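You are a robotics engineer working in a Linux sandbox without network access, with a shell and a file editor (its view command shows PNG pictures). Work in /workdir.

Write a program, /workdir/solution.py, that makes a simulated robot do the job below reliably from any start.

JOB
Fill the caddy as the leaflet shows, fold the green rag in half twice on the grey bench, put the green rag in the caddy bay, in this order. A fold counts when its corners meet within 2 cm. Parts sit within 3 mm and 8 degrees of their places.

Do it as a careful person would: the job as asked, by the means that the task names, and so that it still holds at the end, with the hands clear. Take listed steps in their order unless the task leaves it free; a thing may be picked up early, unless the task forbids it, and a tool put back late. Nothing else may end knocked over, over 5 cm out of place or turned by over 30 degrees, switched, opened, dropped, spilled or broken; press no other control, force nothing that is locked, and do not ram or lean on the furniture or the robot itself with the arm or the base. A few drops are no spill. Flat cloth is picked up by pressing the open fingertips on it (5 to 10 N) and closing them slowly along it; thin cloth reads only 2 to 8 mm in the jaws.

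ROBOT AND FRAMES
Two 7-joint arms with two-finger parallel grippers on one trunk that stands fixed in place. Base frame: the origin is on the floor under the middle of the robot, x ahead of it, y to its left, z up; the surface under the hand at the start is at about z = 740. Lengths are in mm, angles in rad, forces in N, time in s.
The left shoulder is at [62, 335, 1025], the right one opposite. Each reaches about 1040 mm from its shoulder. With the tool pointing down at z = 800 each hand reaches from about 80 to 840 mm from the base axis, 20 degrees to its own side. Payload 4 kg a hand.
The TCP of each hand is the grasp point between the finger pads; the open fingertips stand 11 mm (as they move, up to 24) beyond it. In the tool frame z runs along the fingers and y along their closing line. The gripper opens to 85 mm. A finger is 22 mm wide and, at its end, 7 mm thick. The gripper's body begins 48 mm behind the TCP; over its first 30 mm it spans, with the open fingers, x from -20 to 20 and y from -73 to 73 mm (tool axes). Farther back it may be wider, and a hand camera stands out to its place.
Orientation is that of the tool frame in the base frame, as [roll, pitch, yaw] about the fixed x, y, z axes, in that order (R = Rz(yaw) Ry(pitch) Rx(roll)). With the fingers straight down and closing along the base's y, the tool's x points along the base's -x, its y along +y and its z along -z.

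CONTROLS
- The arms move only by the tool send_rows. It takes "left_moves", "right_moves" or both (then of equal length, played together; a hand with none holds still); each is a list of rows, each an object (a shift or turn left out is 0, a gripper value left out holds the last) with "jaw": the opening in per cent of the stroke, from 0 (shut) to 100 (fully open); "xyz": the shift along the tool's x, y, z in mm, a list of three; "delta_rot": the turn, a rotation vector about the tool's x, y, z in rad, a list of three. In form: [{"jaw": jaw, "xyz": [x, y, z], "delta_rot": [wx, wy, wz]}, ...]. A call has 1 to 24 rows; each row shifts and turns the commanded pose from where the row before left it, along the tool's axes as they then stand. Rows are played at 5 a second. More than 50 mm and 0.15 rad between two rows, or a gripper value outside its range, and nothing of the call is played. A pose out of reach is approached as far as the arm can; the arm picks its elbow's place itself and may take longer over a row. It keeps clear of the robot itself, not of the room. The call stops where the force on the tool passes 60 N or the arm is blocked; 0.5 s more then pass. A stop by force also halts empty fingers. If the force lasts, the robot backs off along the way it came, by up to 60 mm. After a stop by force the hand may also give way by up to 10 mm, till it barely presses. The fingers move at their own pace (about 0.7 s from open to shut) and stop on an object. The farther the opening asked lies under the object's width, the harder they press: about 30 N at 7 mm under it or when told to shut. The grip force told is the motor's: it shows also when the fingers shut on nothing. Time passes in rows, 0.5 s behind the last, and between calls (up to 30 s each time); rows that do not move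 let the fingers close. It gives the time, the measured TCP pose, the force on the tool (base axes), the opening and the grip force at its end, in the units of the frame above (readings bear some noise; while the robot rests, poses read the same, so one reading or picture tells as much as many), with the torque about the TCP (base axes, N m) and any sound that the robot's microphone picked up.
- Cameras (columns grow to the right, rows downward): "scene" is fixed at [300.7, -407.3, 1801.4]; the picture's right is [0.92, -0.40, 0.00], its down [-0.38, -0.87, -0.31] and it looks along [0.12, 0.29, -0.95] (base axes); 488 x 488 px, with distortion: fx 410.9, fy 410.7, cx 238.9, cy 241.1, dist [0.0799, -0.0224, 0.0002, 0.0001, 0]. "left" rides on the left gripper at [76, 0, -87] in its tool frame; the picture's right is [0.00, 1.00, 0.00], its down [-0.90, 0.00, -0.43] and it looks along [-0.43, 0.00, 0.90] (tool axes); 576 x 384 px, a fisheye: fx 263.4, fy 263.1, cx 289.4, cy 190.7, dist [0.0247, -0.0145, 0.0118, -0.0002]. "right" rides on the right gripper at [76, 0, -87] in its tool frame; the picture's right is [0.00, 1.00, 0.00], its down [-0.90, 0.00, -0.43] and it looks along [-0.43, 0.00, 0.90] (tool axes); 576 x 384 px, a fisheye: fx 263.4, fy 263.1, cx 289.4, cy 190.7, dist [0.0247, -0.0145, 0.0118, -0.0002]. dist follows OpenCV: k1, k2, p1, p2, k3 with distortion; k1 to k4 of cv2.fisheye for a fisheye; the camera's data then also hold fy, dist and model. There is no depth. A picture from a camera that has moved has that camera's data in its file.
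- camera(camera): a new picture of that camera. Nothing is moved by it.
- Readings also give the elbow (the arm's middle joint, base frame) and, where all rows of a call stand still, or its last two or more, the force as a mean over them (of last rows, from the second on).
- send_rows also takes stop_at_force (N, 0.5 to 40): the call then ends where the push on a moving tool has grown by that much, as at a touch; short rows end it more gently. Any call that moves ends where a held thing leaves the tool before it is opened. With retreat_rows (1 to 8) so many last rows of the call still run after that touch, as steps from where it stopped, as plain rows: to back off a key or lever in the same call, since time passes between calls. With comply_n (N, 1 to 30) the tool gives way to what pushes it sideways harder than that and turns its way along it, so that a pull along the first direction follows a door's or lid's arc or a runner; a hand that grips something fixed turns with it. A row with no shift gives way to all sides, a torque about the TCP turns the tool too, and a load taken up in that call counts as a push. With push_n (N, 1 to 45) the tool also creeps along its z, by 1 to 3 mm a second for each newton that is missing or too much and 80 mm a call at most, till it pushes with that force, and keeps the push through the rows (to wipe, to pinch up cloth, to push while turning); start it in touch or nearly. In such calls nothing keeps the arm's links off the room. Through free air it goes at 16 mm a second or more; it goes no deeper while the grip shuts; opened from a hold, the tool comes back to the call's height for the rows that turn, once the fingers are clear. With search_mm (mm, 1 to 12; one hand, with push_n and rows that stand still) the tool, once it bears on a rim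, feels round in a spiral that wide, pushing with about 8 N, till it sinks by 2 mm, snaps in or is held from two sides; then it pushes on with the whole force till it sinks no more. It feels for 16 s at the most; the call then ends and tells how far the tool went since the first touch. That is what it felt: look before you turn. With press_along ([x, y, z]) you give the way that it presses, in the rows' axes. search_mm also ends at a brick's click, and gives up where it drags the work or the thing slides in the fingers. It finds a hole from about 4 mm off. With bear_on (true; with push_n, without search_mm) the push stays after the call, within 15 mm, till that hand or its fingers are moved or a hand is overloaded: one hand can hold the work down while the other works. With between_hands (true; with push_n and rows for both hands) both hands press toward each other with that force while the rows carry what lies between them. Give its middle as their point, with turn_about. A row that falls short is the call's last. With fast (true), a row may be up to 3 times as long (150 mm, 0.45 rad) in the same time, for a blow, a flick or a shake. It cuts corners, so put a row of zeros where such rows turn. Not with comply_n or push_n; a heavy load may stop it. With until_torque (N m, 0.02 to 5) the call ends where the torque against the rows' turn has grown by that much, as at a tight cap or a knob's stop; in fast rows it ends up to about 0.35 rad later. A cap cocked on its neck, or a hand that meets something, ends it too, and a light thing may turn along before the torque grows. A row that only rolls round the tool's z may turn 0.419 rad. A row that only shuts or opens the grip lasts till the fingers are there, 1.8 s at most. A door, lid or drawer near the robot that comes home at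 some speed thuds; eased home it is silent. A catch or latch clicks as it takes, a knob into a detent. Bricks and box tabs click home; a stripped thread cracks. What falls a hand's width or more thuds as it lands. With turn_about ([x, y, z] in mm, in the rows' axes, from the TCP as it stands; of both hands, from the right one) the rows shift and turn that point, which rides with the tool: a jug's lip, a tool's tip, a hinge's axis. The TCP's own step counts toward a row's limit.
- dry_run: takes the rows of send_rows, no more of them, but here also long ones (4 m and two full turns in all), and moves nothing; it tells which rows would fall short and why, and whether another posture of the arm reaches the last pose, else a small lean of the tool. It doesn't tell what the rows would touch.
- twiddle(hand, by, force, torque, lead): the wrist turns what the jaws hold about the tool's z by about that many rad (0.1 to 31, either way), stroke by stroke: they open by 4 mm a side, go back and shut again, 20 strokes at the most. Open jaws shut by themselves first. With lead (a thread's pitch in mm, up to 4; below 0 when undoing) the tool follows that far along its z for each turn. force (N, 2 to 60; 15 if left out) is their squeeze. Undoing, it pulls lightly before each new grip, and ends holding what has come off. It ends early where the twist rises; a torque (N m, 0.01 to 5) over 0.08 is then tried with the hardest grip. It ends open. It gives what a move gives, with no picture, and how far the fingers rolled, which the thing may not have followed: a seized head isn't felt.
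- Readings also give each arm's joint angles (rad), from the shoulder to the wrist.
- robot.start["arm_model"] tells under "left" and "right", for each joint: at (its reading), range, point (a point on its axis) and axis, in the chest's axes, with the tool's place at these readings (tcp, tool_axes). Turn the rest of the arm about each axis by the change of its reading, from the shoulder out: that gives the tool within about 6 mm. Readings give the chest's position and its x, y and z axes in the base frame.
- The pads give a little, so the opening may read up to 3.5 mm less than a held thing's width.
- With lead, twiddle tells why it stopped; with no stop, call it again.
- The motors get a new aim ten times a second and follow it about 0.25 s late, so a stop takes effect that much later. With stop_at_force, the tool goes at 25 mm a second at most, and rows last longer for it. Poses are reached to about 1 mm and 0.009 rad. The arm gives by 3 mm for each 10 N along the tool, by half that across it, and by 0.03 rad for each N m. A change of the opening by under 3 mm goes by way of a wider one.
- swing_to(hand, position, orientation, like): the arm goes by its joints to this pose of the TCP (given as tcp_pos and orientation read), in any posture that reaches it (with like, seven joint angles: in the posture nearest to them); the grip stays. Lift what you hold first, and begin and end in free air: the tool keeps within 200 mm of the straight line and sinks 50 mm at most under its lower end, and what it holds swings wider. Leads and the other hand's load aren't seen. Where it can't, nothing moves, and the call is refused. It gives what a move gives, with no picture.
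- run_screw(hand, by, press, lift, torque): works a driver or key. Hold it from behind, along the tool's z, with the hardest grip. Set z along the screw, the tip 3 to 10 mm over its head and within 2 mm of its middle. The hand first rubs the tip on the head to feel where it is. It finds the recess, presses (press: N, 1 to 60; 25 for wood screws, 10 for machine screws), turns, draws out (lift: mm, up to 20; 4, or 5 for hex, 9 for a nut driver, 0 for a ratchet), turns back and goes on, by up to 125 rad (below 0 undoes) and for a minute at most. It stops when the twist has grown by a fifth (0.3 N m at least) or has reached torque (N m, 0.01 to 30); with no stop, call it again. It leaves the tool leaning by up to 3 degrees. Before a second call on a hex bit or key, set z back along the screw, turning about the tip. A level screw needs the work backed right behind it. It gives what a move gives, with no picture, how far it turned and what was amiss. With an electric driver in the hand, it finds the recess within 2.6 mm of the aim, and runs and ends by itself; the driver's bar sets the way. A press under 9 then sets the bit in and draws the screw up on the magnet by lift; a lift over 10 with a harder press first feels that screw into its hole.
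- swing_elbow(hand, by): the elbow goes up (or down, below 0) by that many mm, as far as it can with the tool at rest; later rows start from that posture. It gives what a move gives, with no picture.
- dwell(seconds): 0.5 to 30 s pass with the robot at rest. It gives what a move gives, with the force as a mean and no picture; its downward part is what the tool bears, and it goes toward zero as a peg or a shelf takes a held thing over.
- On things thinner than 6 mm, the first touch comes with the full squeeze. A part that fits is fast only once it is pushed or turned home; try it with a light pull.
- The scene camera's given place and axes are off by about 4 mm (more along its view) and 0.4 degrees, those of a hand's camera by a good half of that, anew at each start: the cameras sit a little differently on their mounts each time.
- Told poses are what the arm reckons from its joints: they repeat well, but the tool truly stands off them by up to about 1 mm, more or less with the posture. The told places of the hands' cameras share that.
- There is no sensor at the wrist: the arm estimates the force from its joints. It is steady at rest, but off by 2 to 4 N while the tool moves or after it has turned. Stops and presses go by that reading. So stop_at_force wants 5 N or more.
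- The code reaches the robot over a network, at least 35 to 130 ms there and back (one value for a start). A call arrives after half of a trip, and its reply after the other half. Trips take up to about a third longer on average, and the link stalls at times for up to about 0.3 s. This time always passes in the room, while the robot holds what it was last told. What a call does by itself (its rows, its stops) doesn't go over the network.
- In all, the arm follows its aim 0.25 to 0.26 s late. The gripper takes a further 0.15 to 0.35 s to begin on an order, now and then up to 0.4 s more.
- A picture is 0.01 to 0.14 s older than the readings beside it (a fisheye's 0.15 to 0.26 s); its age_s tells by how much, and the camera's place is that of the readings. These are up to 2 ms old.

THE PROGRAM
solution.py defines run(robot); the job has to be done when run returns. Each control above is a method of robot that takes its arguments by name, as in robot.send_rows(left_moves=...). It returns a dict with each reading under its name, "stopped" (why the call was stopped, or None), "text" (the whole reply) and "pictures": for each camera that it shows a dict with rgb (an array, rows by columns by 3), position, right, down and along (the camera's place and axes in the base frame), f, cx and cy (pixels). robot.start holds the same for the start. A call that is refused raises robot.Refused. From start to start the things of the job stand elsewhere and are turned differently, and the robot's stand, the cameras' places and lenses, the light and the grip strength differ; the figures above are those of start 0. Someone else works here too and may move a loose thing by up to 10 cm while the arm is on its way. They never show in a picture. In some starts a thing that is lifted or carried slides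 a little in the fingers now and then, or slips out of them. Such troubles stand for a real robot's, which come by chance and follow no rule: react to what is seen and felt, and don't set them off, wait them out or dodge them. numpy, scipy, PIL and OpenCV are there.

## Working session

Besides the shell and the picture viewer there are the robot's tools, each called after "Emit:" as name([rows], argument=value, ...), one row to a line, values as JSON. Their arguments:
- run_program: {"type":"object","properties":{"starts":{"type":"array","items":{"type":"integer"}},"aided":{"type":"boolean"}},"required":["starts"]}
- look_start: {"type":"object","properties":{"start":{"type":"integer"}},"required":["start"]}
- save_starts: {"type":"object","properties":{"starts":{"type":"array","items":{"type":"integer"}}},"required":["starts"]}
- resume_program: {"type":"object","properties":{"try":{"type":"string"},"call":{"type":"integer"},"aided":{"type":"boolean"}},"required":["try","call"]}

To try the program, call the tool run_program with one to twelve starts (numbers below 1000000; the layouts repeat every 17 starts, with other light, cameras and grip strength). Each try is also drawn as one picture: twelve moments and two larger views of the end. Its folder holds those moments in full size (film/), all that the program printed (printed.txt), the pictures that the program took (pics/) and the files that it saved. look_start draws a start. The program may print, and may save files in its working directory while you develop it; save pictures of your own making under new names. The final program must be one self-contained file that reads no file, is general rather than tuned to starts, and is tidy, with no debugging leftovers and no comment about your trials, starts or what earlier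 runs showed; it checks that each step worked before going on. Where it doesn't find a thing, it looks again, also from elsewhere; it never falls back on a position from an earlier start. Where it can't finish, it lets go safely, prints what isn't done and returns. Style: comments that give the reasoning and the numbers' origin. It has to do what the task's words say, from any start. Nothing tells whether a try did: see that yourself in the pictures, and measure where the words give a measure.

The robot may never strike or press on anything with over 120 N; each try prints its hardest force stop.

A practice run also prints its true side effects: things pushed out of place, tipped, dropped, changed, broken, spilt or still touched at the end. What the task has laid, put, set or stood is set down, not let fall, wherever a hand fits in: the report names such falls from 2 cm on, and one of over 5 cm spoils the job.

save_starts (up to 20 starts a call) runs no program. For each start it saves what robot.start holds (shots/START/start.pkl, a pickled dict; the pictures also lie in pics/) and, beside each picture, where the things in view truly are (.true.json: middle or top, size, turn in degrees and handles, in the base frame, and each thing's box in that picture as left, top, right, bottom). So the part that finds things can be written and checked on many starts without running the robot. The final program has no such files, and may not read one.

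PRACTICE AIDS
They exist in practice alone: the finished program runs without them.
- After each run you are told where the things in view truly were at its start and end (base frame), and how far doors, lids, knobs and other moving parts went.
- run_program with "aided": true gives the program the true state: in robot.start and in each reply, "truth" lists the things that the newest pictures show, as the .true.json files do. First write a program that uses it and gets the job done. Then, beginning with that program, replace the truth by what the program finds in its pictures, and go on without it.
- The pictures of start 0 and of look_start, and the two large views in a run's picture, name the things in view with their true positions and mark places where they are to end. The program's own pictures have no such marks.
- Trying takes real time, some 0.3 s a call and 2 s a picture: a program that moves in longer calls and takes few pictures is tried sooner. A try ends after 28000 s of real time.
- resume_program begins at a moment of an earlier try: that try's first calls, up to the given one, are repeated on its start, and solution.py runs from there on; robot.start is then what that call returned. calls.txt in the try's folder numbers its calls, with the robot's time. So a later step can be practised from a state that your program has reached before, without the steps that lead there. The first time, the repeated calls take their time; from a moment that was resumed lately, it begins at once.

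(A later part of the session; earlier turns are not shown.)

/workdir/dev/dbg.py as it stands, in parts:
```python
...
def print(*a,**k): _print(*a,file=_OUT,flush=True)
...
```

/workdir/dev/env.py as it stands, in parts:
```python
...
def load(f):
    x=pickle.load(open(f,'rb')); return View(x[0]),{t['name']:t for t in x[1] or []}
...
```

```bash
cd /workdir/dev; sed -n 1,330p p50_rag.py
```

```text
# ---------------------------------------------------------- seeing the rag

# The rag's print: six cells a side, each a green field and then a pale line, so
# that one of any two opposite edges ends in a pale hem.
RAG, CELL, LINE = 297.0, 49.5, 7.0


def tints(view):
    """Log ratios green/red and green/blue, zero on grey things, and log brightness."""
    rgb = cv2.GaussianBlur(view.rgb.astype(np.float32), (0, 0), 0.7) + 6
    red, green, blue = np.moveaxis(np.log(rgb), 2, 0)
    a, b = green - red, green - blue
    grey = (np.abs(a) < 0.22) & (np.abs(b) < 0.25) & (rgb[..., 1] > 60)
    return a - np.median(a[grey]), b - np.median(b[grey]), green


class Corner:
    """One of the rag's own corners, with its edges ahead and back along the outline."""

    def __init__(self, p, ahead, back):
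        self.p, self.ahead, self.back = p, ahead, back


class Sheet:
    """The rag as one picture shows it, mapped onto the surface under it."""

    def __init__(self, view, z=BENCH + 2):
        self.view, self.z = view, z
        self.rgb = view.rgb.astype(np.float32)
        self.green = np.minimum(*tints(view)[:2])
        origin = np.array([100.0, -600.0, z])
        x, y = np.meshgrid(np.arange(900.0), np.arange(1400.0), indexing="ij")
        green = self.read(self.green, origin + np.dstack([x, y, 0 * x]))
        core = cv2.erode((green > 0.14).astype(np.uint8), np.ones((9, 9))) > 0
        if core.sum() < 800:
            raise Trouble("the rag is not in view")
        self.level = float(np.median(green[core]))
        mask = cv2.morphologyEx((green > 0.45 * self.level).astype(np.uint8), cv2.MORPH_OPEN,
                                np.ones((3, 3)))
        mask = cv2.morphologyEx(mask, cv2.MORPH_CLOSE,  # bridges the pale lines
                                cv2.getStructuringElement(cv2.MORPH_ELLIPSE, (21, 21)))
        line = max(cv2.findContours(mask, cv2.RETR_EXTERNAL, cv2.CHAIN_APPROX_NONE)[0],
                   key=cv2.contourArea)
        self.area = cv2.contourArea(line)
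        self.origin, self.mask = origin, cv2.drawContours(0 * mask, [line], 0, 1, -1)
        rows, columns = np.nonzero(self.mask[::2, ::2])
        self.points = origin + 2.0 * np.column_stack([rows, columns, 0 * rows])
        self.middle = self.points.mean(0)
        ring = ndimage.gaussian_filter1d(line[:, 0, ::-1].astype(float), 1.5, axis=0, mode="wrap")
        if cv2.contourArea(ring.astype(np.float32), True) < 0:
            ring = ring[::-1]
        ring = np.vstack([ring, ring[:1]])
        run = np.append(0, np.cumsum(np.linalg.norm(np.diff(ring, axis=0), axis=1)))
        at = np.arange(0, run[-1], 2.0)  # anticlockwise, a point every 2 mm
        self.outline = origin + np.column_stack([np.interp(at, run, ring[:, 0]),
                                                 np.interp(at, run, ring[:, 1]), 0 * at])

    def read(self, image, points):
        return sample(image, self.view.project(points))

    def profile(self, image, p, u, steps, half_width):
        """Values at p + steps * u, as the median over a band across u."""
        across = np.arange(-half_width, half_width + 1, 2.0)[:, None, None] * np.cross(UP, u)
        return np.median(self.read(image, p + np.asarray(steps)[:, None] * u + across), axis=0)

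    def along(self, i):
        return self.outline[np.asarray(i) % len(self.outline)]

    def end(self, u):
        """The farthest point along u, and the way into the cloth from there."""
        p = self.outline[np.argmax(self.outline @ u)]
        near = self.points[np.linalg.norm(self.points - p, axis=1) < 55]
        return p, unit(near.mean(0) - p)

    def corners(self):
        """Square bends of the outline where the print starts as it does at an edge."""
        def edge(i, j):
            points = self.along(np.arange(i, j, np.sign(j - i)))
            _, spread, axes = np.linalg.svd(points - points.mean(0), full_matrices=False)
            way = axes[0] * np.sign(axes[0] @ (points[-1] - points[0]))
            return points.mean(0), way, spread[1] / np.sqrt(len(points))

        def cell(p, u, v):
            g = self.profile(self.green, p + 22 * u, v, np.arange(64.0), 15)
            return (min(g[6:35].min(), g[55:].max()) - g[39:52].min()) / max(np.median(g[6:35]), 0.05)

        i = np.arange(len(self.outline))
        a, b = self.along(i + 12) - self.outline, self.along(i - 12) - self.outline
        inner = np.arctan2(np.cross(a, b)[:, 2], (a * b).sum(1)) % (2 * np.pi)
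        found = []
        for k in i[(inner == ndimage.minimum_filter1d(inner, 15, mode="wrap")) & (inner < 2.1)]:
            (p, u, bent_u), (q, v, bent_v) = edge(k + 3, k + 26), edge(k - 3, k - 26)
            if abs(u @ v) > 0.35 or max(bent_u, bent_v) > 2.2:
                continue
            p = p + u * np.linalg.solve(np.column_stack([u, -v])[:2], (q - p)[:2])[0]
            if min(cell(p, u, v), cell(p, v, u)) > 0.35 and norm(p - self.outline[k]) < 9:
                found.append(Corner(p, u, v))
        return found

    def covers(self, points):
        return sample(self.mask, (np.asarray(points) - self.origin)[..., 1::-1]) > 0

    def runs(self):
        """Stretches of the outline that follow a thread, as (first, last) index.

        There the pale lines meet the outline squarely and a cell apart.
        """
        count = len(self.outline)
        i = np.arange(count)
        tangent = self.along(i + 8) - self.along(i - 8)
        tangent /= np.linalg.norm(tangent, axis=1)[:, None]
        depth = np.arange(5, 34, 4.0)[:, None]
        bands = np.array([self.read(self.green, self.outline[:, None] + depth * way[:, None])
                          for way in np.cross(UP, tangent) + np.multiply.outer([0, -0.17, 0.17], tangent)])
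        pale, field = bands.max(2).min(0), np.median(bands[0], axis=1)
        beside = np.minimum(np.roll(field, 7), np.roll(field, -7))
        lines = i[(pale == ndimage.minimum_filter1d(pale, 21, mode="wrap")) & (pale < 0.72 * beside)
                  & (beside > 0.6 * self.level)]

        def linked(a, b):
            chord = self.along(b) - self.along(a)
            return (abs(norm(chord) - CELL) < 9 and (b - a) % count < 32
                    and min(unit(chord) @ tangent[a], unit(chord) @ tangent[b]) > 0.95)

        def reach(a, step):
            beyond = self.along(a + step * np.arange(26)) - self.along(a)
            straight = np.abs(np.cross(beyond, tangent[a % count])[:, 2]) < 4 + np.arange(26) / 8
            return a + step * (np.argmin(np.append(straight, False)) - 1)

        links = {a: b for a, b in zip(lines, np.roll(lines, -1)) if linked(a, b)}
        found = []
        for first in set(links) - set(links.values()):
            last = first
            while last in links:
                last = links[last]
            found.append((reach(first, -1), reach(first + (last - first) % count, 1)))
        return found

    def paleness(self, points):
        return np.clip(1 - self.read(self.green, points) / self.level, 0, 1)

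    def crossings(self):
        """Where two pale lines cross on smooth cloth, as (place, heading of one line)."""
        def shifted(image, by):
            return cv2.warpAffine(image, np.array([[1, 0, -by[1] / 2], [0, 1, -by[0] / 2]]), image.shape)

        steps = np.arange(-260, 260, 2.0)
        grid = self.middle + np.dstack([*np.meshgrid(steps, steps, indexing="ij"), np.zeros((260, 260))])
        pale = self.paleness(grid)
        angles, scores = np.arange(12) * np.pi / 24, []
        for angle in angles:
            ways = [heading(angle + k * np.pi / 2) for k in range(4)]
            arms = [np.mean([shifted(pale, r * u) for r in (7, 11, 15, 19)], axis=0) for u in ways]
            fields = [shifted(pale, 15 * (u + np.cross(UP, u))) for u in ways]
            scores.append(np.min(arms, axis=0) - np.max(fields, axis=0))
        best = np.max(scores, axis=0)
        peaks = (best == ndimage.maximum_filter(best, 15)) & (best > 0.17)
        return list(zip(grid[peaks], angles[np.argmax(scores, axis=0)[peaks]]))

    def line_length(self, p, u):
        """How far a pale line runs on from p, about along u, between green fields."""
        steps, lengths = np.arange(7, 44.0, 2)[:, None], []
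        for slant in np.linspace(-0.2, 0.2, 9):
            way = unit(u + slant * np.cross(UP, u))
            line, a, b = (self.paleness(p + steps * way + k * np.cross(UP, way)) for k in (0, 11, -11))
            lengths.append(5 + 2 * np.argmin(np.append(line - np.maximum(a, b) > 0.1, False)))
        return max(lengths)

    def threads(self):
        """Pairs of places on one pale line of one layer, with room for a pinch at each."""
        def onward(i, u):
            for j, (q, angle) in enumerate(crossings):
                step = q - crossings[i][0]
                if (abs(norm(step) - CELL) < 8 and unit(step) @ u > 0.95
                        and np.cos(4 * (angle_of(step) - angle)) > 0.5
                        and min(self.line_length(crossings[i][0], unit(step)),
                                self.line_length(q, -unit(step))) > 28):
                    return j, unit(step)
            return None, None

        def place(p, out):
            if min(self.line_length(p, way * np.cross(UP, out)) for way in (1, -1)) < 33:
                return None
            return p + np.clip(self.line_length(p, out) - 19, 0, 20) * out

        crossings, found = self.crossings(), []
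        for (i, (p, angle)), k in itertools.product(enumerate(crossings), range(4)):
            u = heading(angle + k * np.pi / 2)
            first = place(p, -u)
            j, u = onward(i, u) if first is not None else (None, None)
            while j is not None:
                last = place(crossings[j][0], u)
                if last is not None and i < j:
                    found.append((first, last))
                j, u = onward(j, u)
        return found

    def promise(self, a, b):
        """A mark for a thread: long, and a cell's width from the outline as beside an edge."""
        n = np.cross(UP, unit(b - a))
        rim = any(self.covers([p + way * 40 * n for p in (a, b)]).all()
                  and not self.covers([p + way * 54 * n for p in (a, b)]).any() for way in (1, -1))
        return norm(b - a) + 45 * rim - 0.1 * (a[0] + b[0]) / 2

    def free_edge(self, first, last):
        """Whether a stretch of the outline is a whole edge of well opened cloth, not a fold."""
        n = np.cross(UP, unit(self.along(last) - self.along(first)))
        return (last - first >= 115 and self.area > 0.55 * RAG ** 2
                and all(self.pale_line(self.along(i) + (CELL - LINE / 2) * n, n, 6) is not None
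                        for i in (first + 14, last - 14)))

    def inset(self, i, step, ridge):
        """The first place from outline point i on where a pinch has both fingers on the cloth."""
        inward = np.cross(UP, ridge)
        fingers = np.array([way * 26 * inward + x * ridge for way in (-1, 1) for x in (-8, 8)])
        for k in range(9, 40):
            p = self.along(i + step * k) + 32 * inward
            if self.covers(p + fingers).all():
                return p
        return None

    def pale_line(self, p, u, within=9):
        """The middle of the pale line that crosses the way u near p, or None."""
        steps = np.arange(-within - 6, within + 6.1, 0.5)
        g = ndimage.gaussian_filter1d(self.profile(self.green, p, u, steps, 14), 3)
        k = int(np.argmin(g))
        if abs(steps[k]) > within or g[k] > 0.72 * min(g[:k].max(), g[k:].max()):
            return None
        return p + steps[k] * u

    def border(self, p, u, half_width=14):
        """Where the green ends on the way u from p, a point within 40 mm of that edge."""
        steps = np.arange(-40, 40, 0.5)
        g = self.profile(self.green, p, u, steps, half_width)
        green = np.nonzero(g > 0.62 * self.level)[0]
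        if not len(green):
            raise Trouble("the rag's edge is not where its outline is")
        return p + steps[green.max()] * u

    def near_corner(self, guess, out, n):
        """The green's corner near a guess, where an end facing `out` meets the edge facing -n."""
        p, q = self.border(guess + 35 * n, out, 24), self.border(guess - 35 * out, -n, 24)
        return p + n * ((q - p) @ n)

    def hem(self, a, b):
        """Width of pale cloth outside the green along the edge a to b, in line widths."""
        u, steps = np.cross(unit(b - a), UP), np.arange(-56, 19.0)
        starts = [self.border(p, u) for p in np.linspace(a, b, 14)[2:-2]]
        rgb = np.median([self.profile(self.rgb, p, u, steps, 14) for p in starts], axis=0)
        green, bench = rgb[26:46].mean(0), rgb[-5:].mean(0)
        pale = rgb[:22][np.argmax(rgb[:22, 0])]
        shares = np.linalg.lstsq(np.column_stack([pale - bench, green - bench]), (rgb - bench).T,
                                 rcond=None)[0][0]
        return float(shares[55:65].sum() / max(shares[:22].sum(), 1.0))

    def rectangle(self):
        """Middle, long axis, the two side lengths and the share of it that is green."""
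        middle, size, angle = cv2.minAreaRect(self.outline[:, :2].astype(np.float32))
        axis = heading(np.radians(angle) + (np.pi / 2 if size[1] > size[0] else 0))
        return at_height(middle, self.z), axis, max(size), min(size), self.area / np.prod(size)

    def midline(self, first, last):
        """Ends of the middle line that runs beside a stretch of the outline.

        None unless that is a whole free edge and the cloth is flat to well beyond
        the line: full width, and the printed lines at their pitch.
        """
        if last - first < 125:
            return None
        edge = self.along(np.arange(first + 8, last - 7))
        e = unit(edge[-20:].mean(0) - edge[:20].mean(0))
        n = np.cross(UP, e)
        local = (self.points - edge.mean(0)) @ np.column_stack([e, n])
        low, high = np.percentile(local[(local[:, 1] > 20) & (local[:, 1] < 200), 0], [0.5, 99.5])
        covered = ((local > [low, 0]) & (local < [high, 235])).all(1).sum() * 4 / ((high - low) * 235)
        if abs(high - low - (RAG - LINE)) > 13 or covered < 0.93:
            return None
        a, b = (edge.mean(0) + x * e for x in (low, high))
        hem = self.hem(a, b) > 0.45
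        ends = []
        for corner, out in ((a, -e), (b, e)):
            p = self.border(corner - 27 * out, -n) - LINE / 2 * n
            if not self.covers([p + 250 * n]).all():  # a deeper flap would not drop open
                return None
            for _ in range(3):
                p = self.pale_line(p + CELL * n, n, 6)
                if p is None:
                    return None
            # The middle is one border of the third line: the one away from the hem.
            ends.append(self.border(p + 20 * n, out, 10) - n * (20 + (LINE if hem else -LINE) / 2))
        return ends if abs(norm(ends[1] - ends[0]) - (RAG - LINE)) < 14 else None


# -------------------------------------------------------- handling the rag

class Hold:
    """A grip on cloth at a point of the bench; what is gripped stands along `ridge`.

    As a pinch, both fingertips slide and raise a pleat. As a scoop, the finger
    on the side `scoop` slides on the bench and turns the cloth's edge up against
    the other one, which pins all layers down.
    """

    def __init__(self, hand, p, ridge, width=48.0, tilt=np.zeros(3), scoop=None, thickness=0.0):
        self.hand, self.p, self.width, self.scoop = hand, at_height(p, BENCH), width, scoop
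        side = angle_of(ridge)
        self.side = side + np.pi * (abs(wrap(side - hand.bearing(p))) > 2.5)
        if scoop is not None:  # tipped so that both fingers touch at once
            tilt = tilt + toward(-scoop, thickness / width)
        self.leaning = {"along": self.side, "tilt": tilt}

        def place(R):
            lean = R[2, 0]  # a leaning fingertip touches with a corner, 11 mm off its middle
            touch = R @ [-11 * np.clip(lean / 0.15, -1, 1), 0, finger_length(width)]
            return self.p + UP * (4 + thickness / 2) - touch

        self.tcp, self.R = hand.least_lean(place, self.side, **self.leaning)

    @property
    def pose(self):
        return self.tcp, self.R, self.width

    def closing(self, count):
        rows = [{"jaw": 100 * w / Hand.STROKE} for w in np.linspace(self.width, 0, count + 1)]
        rows += [{"jaw": 0}, {"jaw": 0}]
        if self.scoop is not None:  # the hand follows, a row late as the fingers are
            for row in rows[2:-1]:
                row["xyz"] = (self.R.T @ -self.scoop * self.width / 2 / count).tolist()
```

```bash
cd /workdir/dev; sed -n 330,660p p50_rag.py
```

```text
                row["xyz"] = (self.R.T @ -self.scoop * self.width / 2 / count).tolist()
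        return rows


class RagWork:
    """Spreads the rag, folds it twice and lays it in the bay."""

    PLEAT = 24.0  # half of a pinch's opening stands between the pads
    FLAP = 28.0  # so much of an edge stands between them after a scoop
    # Jaw readings: a layer squeezes to 1.1 mm, and a pleat or a folded edge has two.
    HELD, MANY = 1.4, 3.7

    def __init__(self, rig, site):
        self.rig, self.site = rig, site
        self.left, self.right = rig.hands
        # The free part of the bench, left of the caddy and not too near the left shoulder.
        self.near = max(site.front + 35, 330)
        self.low, self.high = site.caddy_left(), site.left
        self.mid = min(self.low + 235, (self.low + self.high) / 2 + 5)

    # -- moves

    def see(self, x, y, distance, room=170):
        """Look down with the left hand's camera; the right hand makes so much room."""
        left, right = self.left, self.right
        for hand in (right, left):
            if hand.tip[2] < 800:
                self.rise([hand], 810 - hand.tip[2])
        aside = right.tip_at(np.array([self.near + 60, max(self.low - room, -520), 1050]), 0.6, jaw=60)
        if norm(right.p - aside.p) > 20:
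            right.go(right.shifted(UP * max(930 - right.tip[2], 0) - 20 * LEFT), aside)
        view = left.aim(np.array([x, y, BENCH]), distance, 0.0)
        left.go(left.shifted(UP * max(900 - left.tip[2], 0), jaw=60), view)
        self.rig.wait(0.5)
        return Sheet(left.look())

    def take(self, *holds, push=7, count=10):
        """Close on the cloth and lift it a little; gives what the jaws then read."""
        rig = self.rig
        rig.go({h.hand: [h.hand.tip_at(h.p + 220 * UP, h.side, jaw=h.width, tilt=h.leaning["tilt"]),
                         h.hand.tip_at(h.p + 30 * UP, h.side, **h.leaning),
                         Goal(h.tcp, h.R, speed=60)] for h in holds}, touching=["bench"])
        rig.send({h.hand: [{"jaw": 100 * h.width / Hand.STROKE}] * 3 for h in holds}, push_n=push)
        rig.send({h.hand: h.closing(count) for h in holds}, push_n=push)
        self.rise([h.hand for h in holds], 18, 70)
        rig.send({h.hand: [{"jaw": 0}] for h in holds})
        widths = [hold.hand.width for hold in holds]
        if min(widths) < self.HELD:
            raise Trouble("the fingers missed the cloth")
        return widths

    def rise(self, hands, by, speed=150):
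        self.rig.go({hand: [hand.shifted(by * UP, speed)] for hand in hands}, touching=["bench"])

    def let_go(self, *hands, sweep=None):
        """Open and rise; a sweep first tips the standing crease over."""
        self.rig.send({hand: [{"jaw": 30 if sweep is not None else 45}] for hand in hands})
        shift = 2 * UP + (0 if sweep is None else 40 * sweep)
        self.rig.go({hand: [hand.shifted(shift, 80), hand.shifted(shift + 70 * UP)] for hand in hands},
                    touching=["bench"])

    def slip_off(self, hand):
        """Open a little and draw a slanted hand back from under the flap that it holds."""
        hand.grip(13)
        back = -40 * hand.R[:, 2]
        hand.go(hand.shifted(back, 50), hand.shifted(back + 60 * UP), touching=["bench", "bay"])

    @staticmethod
    def apart(span):
        """The lean that keeps the hands' bodies clear of each other at a span."""
        return float(np.interp(span, [90, 200], [0.36, 0.0]))

    def abreast(self, span, *places, left_at=None):
        """Both hands, `span` apart across the robot, through (x, height, speed).

        From where they stand they wheel round their middle, so the span is kept.
        """
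        left, right = self.left, self.right
        y = max(self.mid, self.low + 50 + span / 2) if left_at is None else left_at - span / 2
        stops = [(np.array([x, y, BENCH + z]), np.pi / 2, speed) for x, z, speed in places]
        middle, angle = (left.tip + right.tip) / 2, angle_of(left.tip - right.tip)
        for t in np.linspace(1, 0, int(abs(angle - np.pi / 2) / 0.4) + 2)[1:-1]:
            stops.insert(0, (middle + t * (stops[-len(places)][0] - middle),
                             angle + t * (np.pi / 2 - angle), places[0][2]))
        self.rig.go({hand: [hand.tip_at(p + way * span / 2 * heading(side), side, speed,
                                        tilt=toward(-way * heading(side), self.apart(span)))
                            for p, side, speed in stops]
                     for hand, way in ((left, 1), (right, -1))}, touching=["bench"])

    def lay_out(self, hang, start, left_at=None):
        """Lift what both hands hold, draw it taut and lay it down trailing.

        The hands go forward a little faster than down, so that the lower edge
        is drawn back flat as it lands.
        """
        rig, left, right = self.rig, self.left, self.right
        span = max(norm(left.tip - right.tip) - 10, 88)
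        self.rise(rig.hands, 70)
        self.abreast(span, (start + 20, hang + 55, 180))
        pull = [{"xyz": (left.R.T @ LEFT * 10).tolist()}] * int((390 - span) / 10 + 1)
        taut = rig.send({left: pull}, stop_at_force=5.5)
        span = max(norm(left.tip - right.tip) - 7, 88)
        if not taut or min(left.width, right.width) < 0.6:
            raise Trouble("the rag slipped")
        self.abreast(span, (start - 15, hang + 40, 150), left_at=left_at)
        rig.wait(1.0)
        self.abreast(span, (start - 5, hang + 15, 120), (start + hang + 30, 13, 120), left_at=left_at)

    def on_bench(self, p):
        return p[0] > self.site.front + 25 and p[1] < self.high - 25

    def across(self, a, b):
        """Pinches for both hands at two points, with the pleats on their line.

        The left arm can reach over the right one, but not the other way round.
        """
        a, b = sorted((a, b), key=lambda p: -p @ heading(1.0))
        e, lean = unit(a - b), self.apart(norm(a - b))
        if e @ heading(1.0) < 0.2 or norm(a - b) < 90 or not (self.on_bench(a) and self.on_bench(b)):
            raise Blocked("the two places do not suit the hands")
        return Hold(self.left, a, e, tilt=toward(-e, lean)), Hold(self.right, b, e, tilt=toward(e, lean))

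    # -- spreading

    def draw_out(self, sheet, attempt):
        """Hang the heap from one of its ends and lay it out across the robot."""
        left = self.left
        ways = [heading(2.4 * (attempt + k)) for k in range(8)]  # a new end each time
        for p, inward in map(sheet.end, ways):
            with contextlib.suppress(Blocked):
                if self.on_bench(p + 32 * inward):
                    self.take(Hold(left, p + 32 * inward, inward))
                    break
        else:
            raise Trouble("no end of the rag can be taken")
        # The rag hangs up to 350 mm long; on a narrow bench it is laid askew.
        way = heading(np.arcsin(np.clip((self.high - self.low - 80) / 350, 0.5, 0.98)))
        end = np.array([self.near + 60 + 340 * way[0], min(self.mid + 160, self.high - 50), BENCH])
        over = np.array([self.near + 110, self.mid, 960])
        left.go(left.shifted(30 * UP + 30 * unit(over - left.tip), 100), left.tip_at(over),
                left.tip_at(end - 330 * way + 375 * UP, angle_of(way)), touching=["bench"])
        self.rig.wait(0.8)
        left.go(left.tip_at(end - 310 * way + 310 * UP), left.tip_at(end + 25 * UP, speed=150))
        self.let_go(left)

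    def choices(self, sheet, ends):
        """Pairs of places to hang the rag from, the best first.

        Hung from a whole edge, the cloth is flat. Hung from one thread it falls
        into square flaps, which bare longer threads and at last an edge. Where
        no thread shows, two far ends at least draw the heap apart.
        """
        for first, last in sheet.runs():
            e = unit(sheet.along(last) - sheet.along(first))
            a, b = sheet.inset(first, 1, e), sheet.inset(last, -1, e)
            if a is not None and b is not None and sheet.free_edge(first, last):
                yield "edge", a, b
        for a, b in sorted(sheet.threads(), key=lambda pair: -sheet.promise(*pair)):
            yield "thread", a, b
        pairs = [(sheet.end(heading(angle)), sheet.end(-heading(angle))) for angle in np.arange(0, 3, 0.5)]
        for (p, u), (q, v) in sorted(pairs, key=lambda pair: -norm(pair[0][0] - pair[1][0])):
            if ends and norm(p - q) > 180:
                yield "ends", p + 34 * u, q + 34 * v

    def rehang(self, sheet, ends):
        """Hang the rag from the best two places that the hands can take; tells their kind."""
        for kind, a, b in self.choices(sheet, ends):
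            try:
                self.take(*self.across(a, b), **(TOP if kind != "ends" else {}))
            except Blocked:
                continue
            self.lay_out(245, self.near - 10)
            self.let_go(self.left, self.right)
            return kind
        return None

    def spread(self):
        """Work the rag flat; gives the holds on its middle line."""
        kind = None
        for attempt in range(30):
            try:
                sheet = self.see(self.near + 155, self.mid, 510)
                for run in sheet.runs():
                    ends = sheet.midline(*run)
                    if ends:
                        with contextlib.suppress(Blocked):
                            return self.middle_holds(*ends)
                kind = self.rehang(sheet, ends=kind != "ends")
                if kind is None:
                    self.draw_out(sheet, attempt)
            except Trouble as trouble:
                self.recover(trouble)
        raise Trouble("the rag could not be spread")

    def recover(self, trouble):
        """Set down whatever the hands hold, on the free part of the bench."""
        print("rag:", trouble)
        rig = self.rig
        high = [hand for hand in rig.hands if 0.5 < hand.width < 15 and hand.tip[2] > BENCH + 60]
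        for hand in rig.hands:
            if hand not in high:
                hand.grip(45)
        with contextlib.suppress(Trouble):
            if len(high) == 2:
                self.abreast(max(norm(self.left.tip - self.right.tip) - 10, 88), (self.near + 230, 20, 150))
            elif high:
                hand, way = high[0], high[0] is self.left
                down = np.array([self.near + 200, self.mid + (90 if way else -90), BENCH + 30])
                hand.go(hand.tip_at(at_height(down, hand.tip[2]) - 120 * AHEAD), hand.tip_at(down, speed=150))
        for hand in high:
            hand.grip(45)

    # -- folding

    def middle_holds(self, a, b):
        e = unit(b - a)
        # The half that lands first goes round the outside of the bend and comes
        # out some mm short, so it is given that much more.
        shift = np.cross(UP, e) * np.sign(np.cross(UP, e)[0]) * -3
        return self.across(a + 20 * e + shift, b - 20 * e + shift)

    def fold_once(self, holds):
        """Lift the flat cloth by its middle line: the halves hang side by side."""
        self.take(*holds)
        self.lay_out(RAG / 2 - self.PLEAT, self.site.front + 50, left_at=self.high + 5)
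        self.let_go(self.left, self.right, sweep=AHEAD)

    def half(self):
        """The once-folded rag: sheet, middle, and the way along the crease."""
        sheet = self.see(self.site.front + 150, self.high - 100, 300, room=600)
        middle, axis, long, short, filled = sheet.rectangle()
        if not (RAG - 20 < long < RAG + 10 and RAG / 2 - 16 < short < RAG / 2 + 11 and filled > 0.9):
            raise Trouble(f"the first fold came out {long:.0f} by {short:.0f} mm")
        return sheet, middle, axis * np.sign(axis[1])

    def take_overhang(self, edge, out):
        """Grip the cloth that juts over the bench at `edge`, one finger from below.

        On the bench a fingertip rides over the lowest layer; here it gets under all.
        """
        left, side, width = self.left, angle_of(np.cross(out, UP)), 56.0
        jut = edge[1] - self.high

        def goal(y, z, width, speed):  # for the tip of the lower pad
            pad = at_height(edge, BENCH + z) + (y - jut) * out
            pose = left.least_lean(lambda R: pad - R @ [0, -width / 2, finger_length(width)], side,
                                   along=side, tilt=toward(-out, 0.9))
            return Goal(*pose, jaw=width, speed=speed)

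        under = -0.8 * jut  # the slanted pad then passes beneath the cloth's edge
        left.go(goal(jut + 14, 170, width, 200), goal(jut + 14, 30, width, 200),
                goal(jut + 14, under, width, 100))
        left.go(goal(11, under, width, 50), goal(6, 2, width, 50),
                *[goal(5, 2, w, 50) for w in np.linspace(width, 0, 9)[1:]], touching=["bench"])
        left.grip(0)
        if left.width < self.HELD:
            raise Trouble("the fingers missed the rag's end")

    def fold_again(self):
        """Carry the half's left end over onto the right one."""
        left = self.left
        sheet, middle, e = self.half()
        n = np.cross(e, UP)
        fixed, moved = (sheet.near_corner(middle + way * RAG / 2 * e - RAG / 4 * n, way * e, n) for way in (-1, 1))
        # The pale hem lies outside the green that was measured, at one end or the other.
        hem = LINE if sheet.hem(fixed + 115 * n, fixed + 5 * n) > 0.45 else -LINE
        self.take_overhang(moved + RAG / 4 * n, e)
        side, held = left.side, left.tip - moved
        goal = fixed - (held @ e + hem) * e + (held @ n) * n
        crease, reach = (goal + left.tip) / 2, (left.tip - goal) @ e / 2
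        # Up before inwards, and never taut: stiff cloth would shove or drag its lower half.
        arc = ((reach - 8, 35, -0.6), (0.62 * reach, 80, -0.2), (15, reach - 10, 0.0),
               (-35, 95, 0.3), (35 - reach, 52, 0.9), (-reach - LAST, 19, 0.9))
        left.go(*[left.tip_at(at_height(crease, BENCH + z) + x * e, side, 90, along=side, tilt=toward(e, roll))
                  for x, z, roll in arc], touching=["bench"])
        self.slip_off(left)

    def quarter(self):
        sheet = self.see(self.site.front + 150, self.high - 195, 280, room=600)
        middle, axis, long, short, filled = sheet.rectangle()
        if not (short > RAG / 2 - 20 and long < RAG / 2 + 14 and filled > 0.88):
            raise Trouble(f"the second fold came out {long:.0f} by {short:.0f} mm")
        return sheet, middle, axis

    # -- stowing

    def bay_goals(self, way, side, hang):
        """Over the bay, down into it, and along a way across it with the rag trailing."""
        bay = self.site.bay

        def goal(x, z, roll=0.0, speed=90):
            return self.left.tip_at(bay + x * way + z * UP, side, speed, along=side, tilt=toward(-way, roll))

        return [goal(-80, hang + 200, speed=160), goal(-80, hang + 22, speed=130),
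                goal(-72, hang + 5), goal(-45, hang - 14, BROLL / 4), goal(20, 40, BROLL),
                goal(hang - RAG / 4 + 4, 18, BROLL)]

    def stow(self):
        """Scoop the folded rag up by its last crease and lay it in the bay."""
        left = self.left
        sheet, middle, axis = self.quarter()
        out = min((axis, -axis, np.cross(UP, axis), np.cross(axis, UP)), key=lambda u: -u[1])
        edge, hang = sheet.border(middle + RAG / 4 * out, out, 40), RAG / 2 - FLAP
        self.take(Hold(left, edge + (6 - FLAP / 2) * out, np.cross(UP, out), width=FLAP + 12,
                       scoop=out, thickness=THICK), push=PUSH, count=12)
        body = np.sign(-out @ left.R[:, 1])
        left.go(left.shifted(100 * UP - 60 * out, 90), left.shifted(300 * UP - 60 * out), touching=["bench"])
        for flipped, k in itertools.product((FLIP, -FLIP), (1, 3, 0, 2)):
            way = heading(self.site.yaw + k * np.pi / 2)
            with contextlib.suppress(Blocked):
                goals = self.bay_goals(way, angle_of(way) + flipped * body * np.pi / 2, hang)
                self.rig.rows({left: goals}, touching=["bay"])
                break
        else:
            raise Trouble("the hand does not fit into the bay")
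        left.go(*goals[:2])
        self.rig.wait(1.0)
        left.go(*goals[2:], touching=["bay"])
        self.slip_off(left)
```

```bash
cd /workdir/dev; for f in dbg.py dbg_rag.py t_site.py t_fold2.py t_stow.py t_rag.py env.py util.py fake.py mk.sh var.sh; do echo "#### $f"; cat $f; done; ls ../tmp; cat ../tmp/so.py ../tmp/vv.py
```

```text
#### dbg.py


# ---- development hooks (not part of the final program)
import time as _time, pickle as _pickle, json as _json, traceback as _tb
_T0=_time.time()
np.set_printoptions(precision=1,suppress=True,linewidth=200)
_N=[0]; _K=[0]; _TRUTH={}
_oldcall=Rig.call
_LOG=open('log.jsonl','w'); _OUT=open('out.txt','w'); _print=print
def print(*a,**k): _print(*a,file=_OUT,flush=True)
def _call(self,control,**a):
    _N[0]+=1
    rep=_oldcall(self,control,**a)
    for t in rep.get('truth') or []: _TRUTH[t['name']]=t
    if rep.get('stopped') and 'as was asked' not in rep['stopped']: print(f'  !{_N[0]} STOP',rep['stopped'][:160])
    if control=='send_rows':
        extra=[k+': '+str(v) for k,v in rep.items() if not k.startswith(('head pan','left_','right_','chest','truth','pictures','text','stopped','clock')) and 'joints allow' not in k and not k.startswith(('stop','hardest'))]
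        if extra: print(f'  !{_N[0]}',[e.replace('approached as far as the arm can','').replace('(1 is at the shoulder)','')[:200] for e in extra])
    rec={k:v for k,v in rep.items() if k not in('pictures','text')}
    rec['n']=_N[0]; rec['control']=control; rec['real']=round(_time.time()-_T0,1)
    rec['args']={k:v for k,v in a.items() if not k.endswith('_moves')}
    if control=='camera':
        _K[0]+=1; _pickle.dump((rep['pictures'][a['camera']],rep.get('truth'),{k:v for k,v in rep.items() if k.startswith(('left_','right_'))}),open(f"v{_K[0]:03d}_{_N[0]}{a['camera'][0]}.pkl",'wb'))
    _LOG.write(_json.dumps(rec,default=str)+'\n'); _LOG.flush()
    return rep
Rig.call=_call
def T(rig,name):
    for t in rig.readings.get('truth') or []: _TRUTH[t['name']]=t
    return _TRUTH.get(name)
def note(rig,*a): print(f"[{_N[0]} v{_K[0]} t={rig.readings['clock']:.0f}]",*a)
def corners(rig):
    t=T(rig,'green rag'); return np.array(t['own_corners']) if t else None
def spread4(rig):
    c=corners(rig); d=np.linalg.norm(c[:,None,:2]-c[None,:,:2],axis=2); o=np.argsort(c[:,2]); r=(c-c.mean(0)).round().astype(int)
    return f"max {d.max():.0f} x {r[:,0].tolist()} y {r[:,1].tolist()} z {(c[:,2]-740).astype(int).tolist()}"
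def hook(cls,name,after=None,before=None):
    old=getattr(cls,name)
    def new(self,*a,**k):
        if before: before(self,*a,**k)
        r=old(self,*a,**k)
        if after: after(self,r,*a,**k)
        return r
    setattr(cls,name,new)
#### dbg_rag.py
def _take(s,r,*holds,**k):
    c=corners(s.rig); out=[]
    for h in holds:
        w=h.hand.width
        d=np.linalg.norm(c-h.hand.tip,axis=1); out.append(f"{h.hand.name[0].upper()} w{w} c{d.argmin()}@{d.min():.0f}")
    if len(holds)==2: out.append(f"d{norm(holds[0].p-holds[1].p):.0f}")
    note(s.rig,'take',*out)
hook(RagWork,'take',_take)
hook(RagWork,'lay_out',lambda s,r,hang,start,**k: note(s.rig,f'laid z{(corners(s.rig)[:,2]-740).astype(int).tolist()} span {norm(s.left.tip-s.right.tip):.0f} open {T(s.rig,"green rag")["lies_open"]}',s.left.width,s.right.width))
hook(RagWork,'draw_out',before=lambda s,*a: note(s.rig,'draw_out'))
def _half(s,r):
    c=corners(s.rig); o=np.argsort(c[:,1]); out=[]
    top=s.__dict__.get('_near')
    for i,j in (o[:2],o[2:]):
        if top is not None and j in top: i,j=j,i
        out.append((c[i]-c[j])[:2].astype(int).tolist())
    s._order=o
    note(s.rig,'HALF top-bottom',out,'z',(c[:,2]-740).astype(int).tolist(),np.round(r[0].rectangle()[2:],2))
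hook(RagWork,'half',_half)
def _once(s,holds):
    ends=[h.p for h in holds]
    c=corners(s.rig); o=np.argsort(c[:,0])[:2]; s._near=list(o); e=unit(ends[1]-ends[0]); n=np.cross(UP,e); n*=np.sign(n[0])
    note(s.rig,'FOLD1 line at',sorted(round(float((ends[np.argmin([norm(p-c[i]) for p in ends])]-c[i])@n),1) for i in o),'z',(c[:,2]-740).astype(int).tolist())
hook(RagWork,'fold_once',before=_once)
hook(RagWork,'rehang',lambda s,r,*a,**k: r is not None and note(s.rig,r))
def _f2(s):
    c=corners(s.rig); o=s._order
    return f"moved-fixed {(c[o[:2]].mean(0)-c[o[2:]].mean(0)).round().astype(int).tolist()} "+spread4(s.rig)
hook(RagWork,'slip_off',lambda s,r,h: note(s.rig,'off',_f2(s)),lambda s,h: note(s.rig,'held',h.width,_f2(s)))
hook(RagWork,'quarter',lambda s,r: note(s.rig,'QUARTER',np.round(r[0].rectangle()[2:],2),_f2(s)))
def _stowed(s,r):
    t=T(s.rig,'green rag'); note(s.rig,'STOWED',spread4(s.rig),'centre',np.array(t['centre'])-s.site.bay,t.get('size'),t['lies_open'])
hook(RagWork,'stow',_stowed)
#### t_site.py
class Site:
    def __init__(s,rig):
        c=T(rig,'paint caddy'); b=T(rig,'grey bench')
        if b is None or c is None:
            rig.look('scene'); rig.left.look(); rig.right.look(); c=T(rig,'paint caddy'); b=T(rig,'grey bench')
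        top=b['top'] if b else [725,-120]
        s.front,s.left=top[0]-415,top[1]+620; s.c=c; a=s.yaw=np.radians(c['yaw']); o=at_height(c['centre'],740)
        P=lambda x,y:o+heading(a)*x+heading(a+np.pi/2)*y
        s.bay=P(62,0)+6*UP
        rm=rig.room.solids; rm['bench']=[Box([top[0],top[1],700],[830,1240,40])]
        rm['neighbour']=[Box([s.front+645,s.left+405,700],[800,800,40])]; rm['caddy']=[Box(P(-100,0),[130,210,34],a),Box(P(161,0),[8,210,34],a),Box(P(0,101),[330,8,34],a),Box(P(0,-101),[330,8,34],a)]; rm['bay']=[Box(o,[330,210,6],a)]
        rm['bottles']=[Rod(P(-138,y),UP,84,13) for y in(-66,0,66)]; rm['brush']=[Rod(P(-57,-6),UP,147,5)]
        l=T(rig,'paint caddy leaflet')
        if l: rm['leaflet']=[Box(at_height(l['centre'],740),l['size'],np.radians(l['yaw']))]
    def caddy_left(s):
        a=np.radians(s.c['yaw']); return s.c['centre'][1]+165*abs(np.sin(a))+105*abs(np.cos(a))
def prep(rig):
    for h,y in ((rig.left,300),(rig.right,-300)):
        h.go(h.tip_at(np.array([450,y,1060.]),0.0))
        q=h.posture(h.p,h.R)
        if np.abs(q-h.q).max()>0.8: note(rig,'swing',h.q); rig.call('swing_to',hand=h.name,position=h.p.tolist(),orientation=h.read('orientation').tolist(),like=q.tolist())
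#### t_fold2.py
JUT,PULL,ROLL,LAST,BROLL,FLIP,RELAY=VAR[:7]; TOP={}
def run(robot):
    robot.start.setdefault('arm_model',ARM)
    rig=Rig(robot)
    try:
        VAR[-1]==9 and prep(rig); site=Site(rig); w=RagWork(rig,site)
        if RELAY:
            sheet=w.see(540,230,330); ends=[sheet.border(sheet.end(unit(AHEAD+way*LEFT))[0]-22*way*LEFT,AHEAD) for way in (1,-1)]
            e=unit(ends[0]-ends[1]); n=np.cross(e,UP)
            w.take(*[Hold(h,p-6*n,e,scoop=n,thickness=4.) for h,p in zip(rig.hands,ends)],push=5,count=12)
            w.lay_out(RAG/2-28,site.front+50,left_at=w.high+5); w.let_go(w.left,w.right,sweep=AHEAD); note(rig,'relaid')
        w.fold_again(); w.stow(); rig.left.go(rig.left.aim(site.bay,330,rig.left.side)); rig.wait(.5); rig.left.look()
    except Trouble as e: note(rig,'TROUBLE',e)
    except Exception: print(_tb.format_exc()[-900:])
#### t_stow.py
FLAP,THICK,PUSH,BROLL,FLIP=VAR[:5]; TOP={}
def run(robot):
    robot.start.setdefault('arm_model',ARM)
    rig=Rig(robot)
    try:
        site=Site(rig); w=RagWork(rig,site); w._order=np.arange(4)
        hook(RagWork,'take',lambda s,r,*a,**k: note(rig,'taken',spread4(rig),corners(rig).mean(0)))
        w.stow()
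    except Trouble as e: note(rig,'TROUBLE',e)
    except Exception: print(_tb.format_exc()[-900:])
#### t_rag.py
_rng=np.random.default_rng()
FIRST_SHIFT=float(_rng.choice([2,4])); SECOND_SHIFT=float(_rng.choice([2,4])); SECOND_IN=float(_rng.choice([0,12])); SECOND_W=float(_rng.choice([48,60])); SECOND_PUSH=9; SECOND_N=20; SECOND_ROLL=0.7
class Site:
    def __init__(s,rig):
        c=T(rig,'paint caddy'); b=None
        b=T(rig,'grey bench')
        if b is None:
            rig.left.look(); rig.right.look(); b=T(rig,'grey bench')
        top=b['top'] if b else [725,-120]
        s.front,s.left=top[0]-415,top[1]+620; s.c=c; a=np.radians(c['yaw']); o=at_height(c['centre'],740)
        rm=rig.room.solids; rm['bench']=[Box([top[0],top[1],700],[830,1240,40])]; rm['caddy']=[Box(o,[330,210,34],a)]
        P=lambda x,y:o+heading(a)*x+heading(a+np.pi/2)*y
        rm['bottles']=[Rod(P(-138,y),UP,84,13) for y in(-66,0,66)]; rm['brush']=[Rod(P(-57,-6),UP,147,5)]
        l=T(rig,'paint caddy leaflet')
        if l: rm['leaflet']=[Box(at_height(l['centre'],740),l['size'],np.radians(l['yaw']))]
    def caddy_left(s):
        a=np.radians(s.c['yaw']); return s.c['centre'][1]+165*abs(np.sin(a))+105*abs(np.cos(a))
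def prep(rig):
    for h,y in ((rig.left,300),(rig.right,-300)):
        h.go(h.tip_at(np.array([450,y,1060.]),0.0))
        q=h.posture(h.p,h.R)
        if np.abs(q-h.q).max()>0.8: note(rig,'swing',h.q); rig.call('swing_to',hand=h.name,position=h.p.tolist(),orientation=h.read('orientation').tolist(),like=q.tolist())
def run(robot):
    rig=Rig(robot)
    try:
        prep(rig); rig.left.look(); site=Site(rig); w=RagWork(rig,site)
        note(rig,'zone',w.near,w.low,w.high,'VAR',FIRST_SHIFT,SECOND_SHIFT,SECOND_IN,SECOND_W)
        old=w.see
        def see(x,d):
            sheet=old(x,d)
            if rig.readings['clock']>400 and d>400: raise KeyboardInterrupt
            return sheet
        w.see=see
        w.fold_once(w.spread()); w.fold_again(); w.quarter()
    except Trouble as e: note(rig,'TROUBLE',e)
    except KeyboardInterrupt: note(rig,'TIME')
    except Exception: print(_tb.format_exc()[-900:])
#### env.py
import sys; sys.path.insert(0,'/workdir/dev')
from util import *
import contextlib, time
for _f in sorted(glob.glob('/workdir/dev/p[2-9]0_*.py')): exec(compile(open(_f).read(),_f,'exec'))
np.set_printoptions(precision=1,suppress=True,linewidth=220)
def load(f):
    x=pickle.load(open(f,'rb')); return View(x[0]),{t['name']:t for t in x[1] or []}
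class Fake:
    class Refused(Exception): pass
    def __init__(s,k=0): s.start=start(k)
#### util.py
import sys,json,pickle,glob,os
sys.path.insert(0,'/workdir/dev')
from p10_geom import *
from PIL import Image
def loadpic(path):
    path=path.replace('.png','').replace('.json','')
    d=json.load(open(path+'.json')); d['rgb']=np.array(Image.open(path+'.png').convert('RGB')); return d
def start(s): return pickle.load(open(f'/workdir/shots/{s}/start.pkl','rb'))
def truth(s):
    th={}
    for c in ['scene','left','right']:
        for t in json.load(open(f'/workdir/shots/{s}/pics/000_{c}.true.json'))['things']: th[t['name']]=t
    return th
def save(a,name='a'): Image.fromarray(np.clip(a,0,255).astype(np.uint8)).save(f'/workdir/tmp/{name}.png')
def grid(ims,cols):
    H=max(a.shape[0] for a in ims);W=max(a.shape[1] for a in ims)
    M=np.zeros(((len(ims)+cols-1)//cols*H,cols*W,3),np.uint8)
    for i,a in enumerate(ims):
        if a.ndim==2: a=np.dstack([a]*3)
        M[i//cols*H:i//cols*H+a.shape[0],i%cols*W:i%cols*W+a.shape[1]]=np.clip(a,0,255)
    return M
def label(a,t,pos=(3,12),col=(255,255,0)):
    cv2.putText(a,str(t),pos,0,0.45,(0,0,0),3);cv2.putText(a,str(t),pos,0,0.45,col,1); return a
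def plane(v,o,ex,ey,xs,ys):
    X,Y=np.meshgrid(xs,ys); P=np.asarray(o)+X[...,None]*np.asarray(ex)+Y[...,None]*np.asarray(ey)
    return sample(v.rgb,v.project(P))
#### fake.py
import sys,os,pickle,glob,numpy as np
sys.path.insert(0,'/workdir/dev'); import util
from scipy.spatial.transform import Rotation
class FakeRobot:
    """kinematics only; pictures come from a list of saved files"""
    class Refused(Exception): pass
    def __init__(s,ns,k,pics):
        s.ns=ns; s.start=util.start(k); s.truth=[t for t in pickle.load(open('/workdir/tmp/lay.pkl','rb'))[k].values()]; s.start['truth']=s.truth
        s.r={k:v for k,v in s.start.items() if k not in('pictures','arm_model')}; s.pics=list(pics); s.rig=ns['Rig'](s); s.held=2.6
    def out(s,**k): return {**s.r,'stopped':None,'text':'','pictures':{},**k}
    def dwell(s,seconds): s.r['clock']+=seconds; return s.out()
    def swing_to(s,hand,position,orientation,like): s.r[hand+'_joint angles']=like; return s.out()
    def camera(s,camera):
        x=pickle.load(open(s.pics.pop(0) if len(s.pics)>1 else s.pics[0],'rb')); 
        if isinstance(x,tuple): s.r['truth']=x[1]+[t for t in s.truth if t['name'] not in [a['name'] for a in x[1]]]
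        return s.out(pictures={camera:x[0] if isinstance(x,tuple) else x})
    def send_rows(s,stop_at_force=None,fast=False,**a):
        for h in s.rig.hands:
            rows=a.get(h.name+'_moves') or []; n=h.name; assert len(rows)<=24
            if stop_at_force: rows=rows[:2]
            p=np.array(s.r[n+'_tcp_pos']); R=Rotation.from_euler('xyz',s.r[n+'_orientation']).as_matrix(); q=np.array(s.r[n+'_joint angles'])
            for row in rows:
                d=np.array(row.get('xyz',[0,0,0.])); w=np.array(row.get('delta_rot',[0,0,0.])); assert np.linalg.norm(d)<=50*(1+2*fast) and np.linalg.norm(w)<=.15*(1+2*fast),row
                p=p+R@d; R=R@Rotation.from_rotvec(w).as_matrix()
                if 'jaw' in row: assert 0<=row['jaw']<=100; s.r[n+'_gripper_width']=max(row['jaw']*.85,s.held)
            if rows:
                q2=h.posture(p,R); q=q if q2 is None else q2
                s.r.update({n+'_tcp_pos':p.tolist(),n+'_orientation':Rotation.from_matrix(R).as_euler('xyz').tolist(),n+'_joint angles':q.tolist(),n+'_elbow':h.arm.forward(q)[2][3].tolist()})
        s.r['clock']+=.2*max(len(a.get(k) or []) for k in('left_moves','right_moves'))+.5
        return s.out(stopped='as was asked' if stop_at_force else None)
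def go(k,pics):
    os.makedirs('/workdir/tmp/fk',exist_ok=True); os.chdir('/workdir/tmp/fk'); ns={}
    exec(compile(open('/workdir/solution.py').read(),'/workdir/solution.py','exec'),ns)
    ns['run'](FakeRobot(ns,k,[glob.glob('/workdir/runs/'+p+'*')[0] for p in pics])); print(open('out.txt').read())
if __name__=='__main__': go(int(sys.argv[1]),sys.argv[2:])
#### mk.sh
#!/bin/bash
cd /workdir/dev; cat "$@" > ../solution.py; python3 -c "import ast;ast.parse(open('/workdir/solution.py').read())"
#### var.sh
cd /workdir/dev; echo "VAR=$1" > var.py; shift; ./mk.sh p10_geom.py p20_motion.py dbg.py arm.py var.py "$@"
a.png
b.png
chk.py
fk
h0.png
h1.png
lay.pkl
lg2.py
m.png
rr.py
rv.py
sc0.png
sc1.png
sc2.png
shear.py
so.py
vv.py
z.py
import sys,glob,re
for d in sorted(glob.glob(f'/workdir/runs/{sys.argv[1]}_start*'),key=lambda d:int(d.split('start')[1])):
    if len(sys.argv)>2 and d.split('start')[1] not in sys.argv[2:]: continue
    out=[]
    for l in open(d+'/out.txt'):
        l=l.strip(); m=re.match(r'\[(\d+) v(\d+) t=(\d+)\]\s*(.*)',l); b=m.group(4) if m else l
        if b.startswith('zone'): out.append('VAR'+b.split('VAR')[1]); continue
        if b.startswith('draw_out'): continue
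        if b.startswith('take'): out.append(f"\n v{m.group(2)} #{m.group(1)} "+re.sub(r' l0\.00','',b[5:]))
        elif b.startswith('shake'):
            a=re.findall(r'\[.*?\]',b); out.append('sh'+'>'.join(str(eval(x)[-1]) for x in a))
        elif b.startswith('laid'): out.append(re.sub(r'laid z\[.*?\] span (\d+) open (\S+).*',r's\1 open \2',b))
        elif b.startswith('was mark'): out.append(b[4:].replace('mark ','m').replace(' of ',''))
        else: out.append(b[:170]+(f' t={m.group(3)}' if m and b[:4] in('FOLD','TIME','QUAR','TROU') else ''))
    print('==',d.split('start')[1],' | '.join(out))
import sys; sys.path.insert(0,'/workdir/dev')
from env import *
ims=[]
for a in sys.argv[2:]:
    run,ks=a.split(':')
    for k in ks.split(','):
        f=glob.glob(f'/workdir/runs/{run}/v{int(k):03d}_*.pkl')[0]
        v,t=load(f); im=cv2.resize(v.rgb,None,fx=.66,fy=.66,interpolation=cv2.INTER_AREA)
        ims.append(label(im.copy(),run[4:]+' '+os.path.basename(f)))
save(grid(ims,int(sys.argv[1])))
```

View /workdir/start0/pics/000_scene.png

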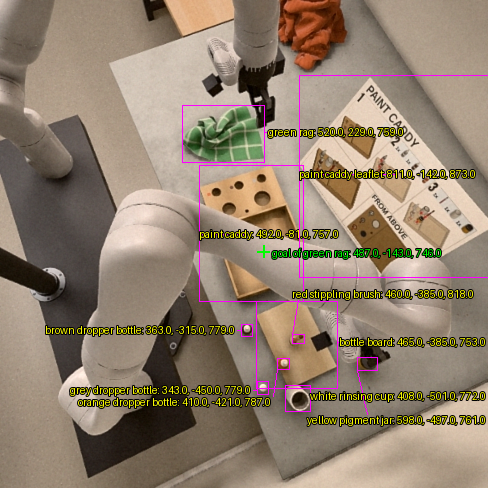

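```bash
cd /workdir; ls runs/003_start0 runs/005_start0; python3 - <<'E'
import pickle,numpy as np
L=pickle.load(open('tmp/lay.pkl','rb'))
for k in (0,):
    for n,t in L[k].items(): print(n,{a:b for a,b in t.items() if a not in('name','box')})
E
```

```text
runs/003_start0:
cad0.pkl
cad1.pkl
cad2.pkl
calls.txt
film
film.png
leaf0.pkl
leaf1.pkl
leaf2.pkl
leaf3.pkl
leaf4.pkl
pics
printed.txt
solution.py

runs/005_start0:
calls.txt
film
film.png
left1.pkl
log.jsonl
pics
printed.txt
r12.pkl
r14.pkl
r7.pkl
r9.pkl
right1.pkl
solution.py
paint caddy {'centre': [492.0, -81.0, 757.0], 'size': [330.0, 210.0, 34.0], 'yaw': -95.0, 'tilt': 0, 'foot_top_z': [740.0, 774.0]}
orange dropper bottle {'centre': [410.0, -421.0, 787.0], 'size': [25.0, 25.0, 78.0], 'yaw': -20.0, 'tilt': 0, 'foot_top_z': [748.0, 826.0]}
brown dropper bottle {'centre': [363.0, -315.0, 779.0], 'size': [25.0, 25.0, 78.0], 'yaw': 171.0, 'tilt': 0, 'foot_top_z': [740.0, 818.0]}
grey dropper bottle {'centre': [343.0, -450.0, 779.0], 'size': [25.0, 25.0, 78.0], 'yaw': -26.0, 'tilt': 0, 'foot_top_z': [740.0, 818.0]}
yellow pigment jar {'centre': [598.0, -497.0, 761.0], 'size': [36.0, 36.0, 42.0], 'yaw': -53.0, 'tilt': 0, 'foot_top_z': [740.0, 782.0]}
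white rinsing cup {'centre': [408.0, -501.0, 772.0], 'size': [44.0, 44.0, 56.0], 'yaw': 14.0, 'tilt': 13, 'foot_top_z': [739.0, 805.0]}
red stippling brush {'centre': [460.0, -385.0, 818.0], 'size': [10.0, 10.0, 141.0], 'yaw': -90.0, 'tilt': 0, 'foot_top_z': [748.0, 889.0]}
green rag {'centre': [520.0, 229.0, 759.0], 'corners': [[433.0, 196.0, 753.0], [611.0, 113.0, 741.0], [628.0, 290.0, 753.0], [469.0, 289.0, 741.0]], 'top_z': 808.0, 'own_corners': [[514.0, 293.0, 763.0], [443.0, 257.0, 745.0], [611.0, 113.0, 741.0], [623.0, 260.0, 741.0]], 'lies_open': 0.35}
grey bench {'top': [725.0, -20.0, 740.0], 'size': [1240.0, 830.0], 'yaw': -90.0}
caddy bay {'top': [487.0, -143.0, 746.0], 'size': [192.0, 196.0], 'yaw': -95.0}
bottle board {'centre': [465.0, -385.0, 753.0], 'size': [190.0, 130.0, 26.0], 'yaw': -90.0, 'tilt': 0, 'foot_top_z': [740.0, 766.0]}
paint caddy leaflet {'centre': [811.0, -142.0, 873.0], 'size': [420.0, 193.0, 265.0], 'yaw': -83.0, 'tilt': 0, 'foot_top_z': [740.0, 1005.0]}
orange t-shirt {'centre': [922.0, 478.0, 784.0], 'corners': [[831.0, 549.0, 743.0], [857.0, 330.0, 747.0], [1006.0, 377.0, 742.0], [985.0, 554.0, 801.0]], 'top_z': 884.0, 'own_corners': [[828.0, 470.0, 743.0], [932.0, 497.0, 742.0], [841.0, 349.0, 752.0], [853.0, 538.0, 741.0]], 'lies_open': 0.12, 'neck': [1032.0, 446.0, 745.0]}
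rusty roadside barrier {'centre': [655.0, 813.0, 752.0], 'size': [144.0, 36.0, 24.0], 'yaw': -86.0, 'tilt': 0, 'foot_top_z': [740.0, 764.0]}
orange pigment tin {'centre': [775.0, 843.0, 749.0], 'size': [41.0, 41.0, 19.0], 'yaw': -100.0, 'tilt': 0, 'foot_top_z': [740.0, 759.0]}
```

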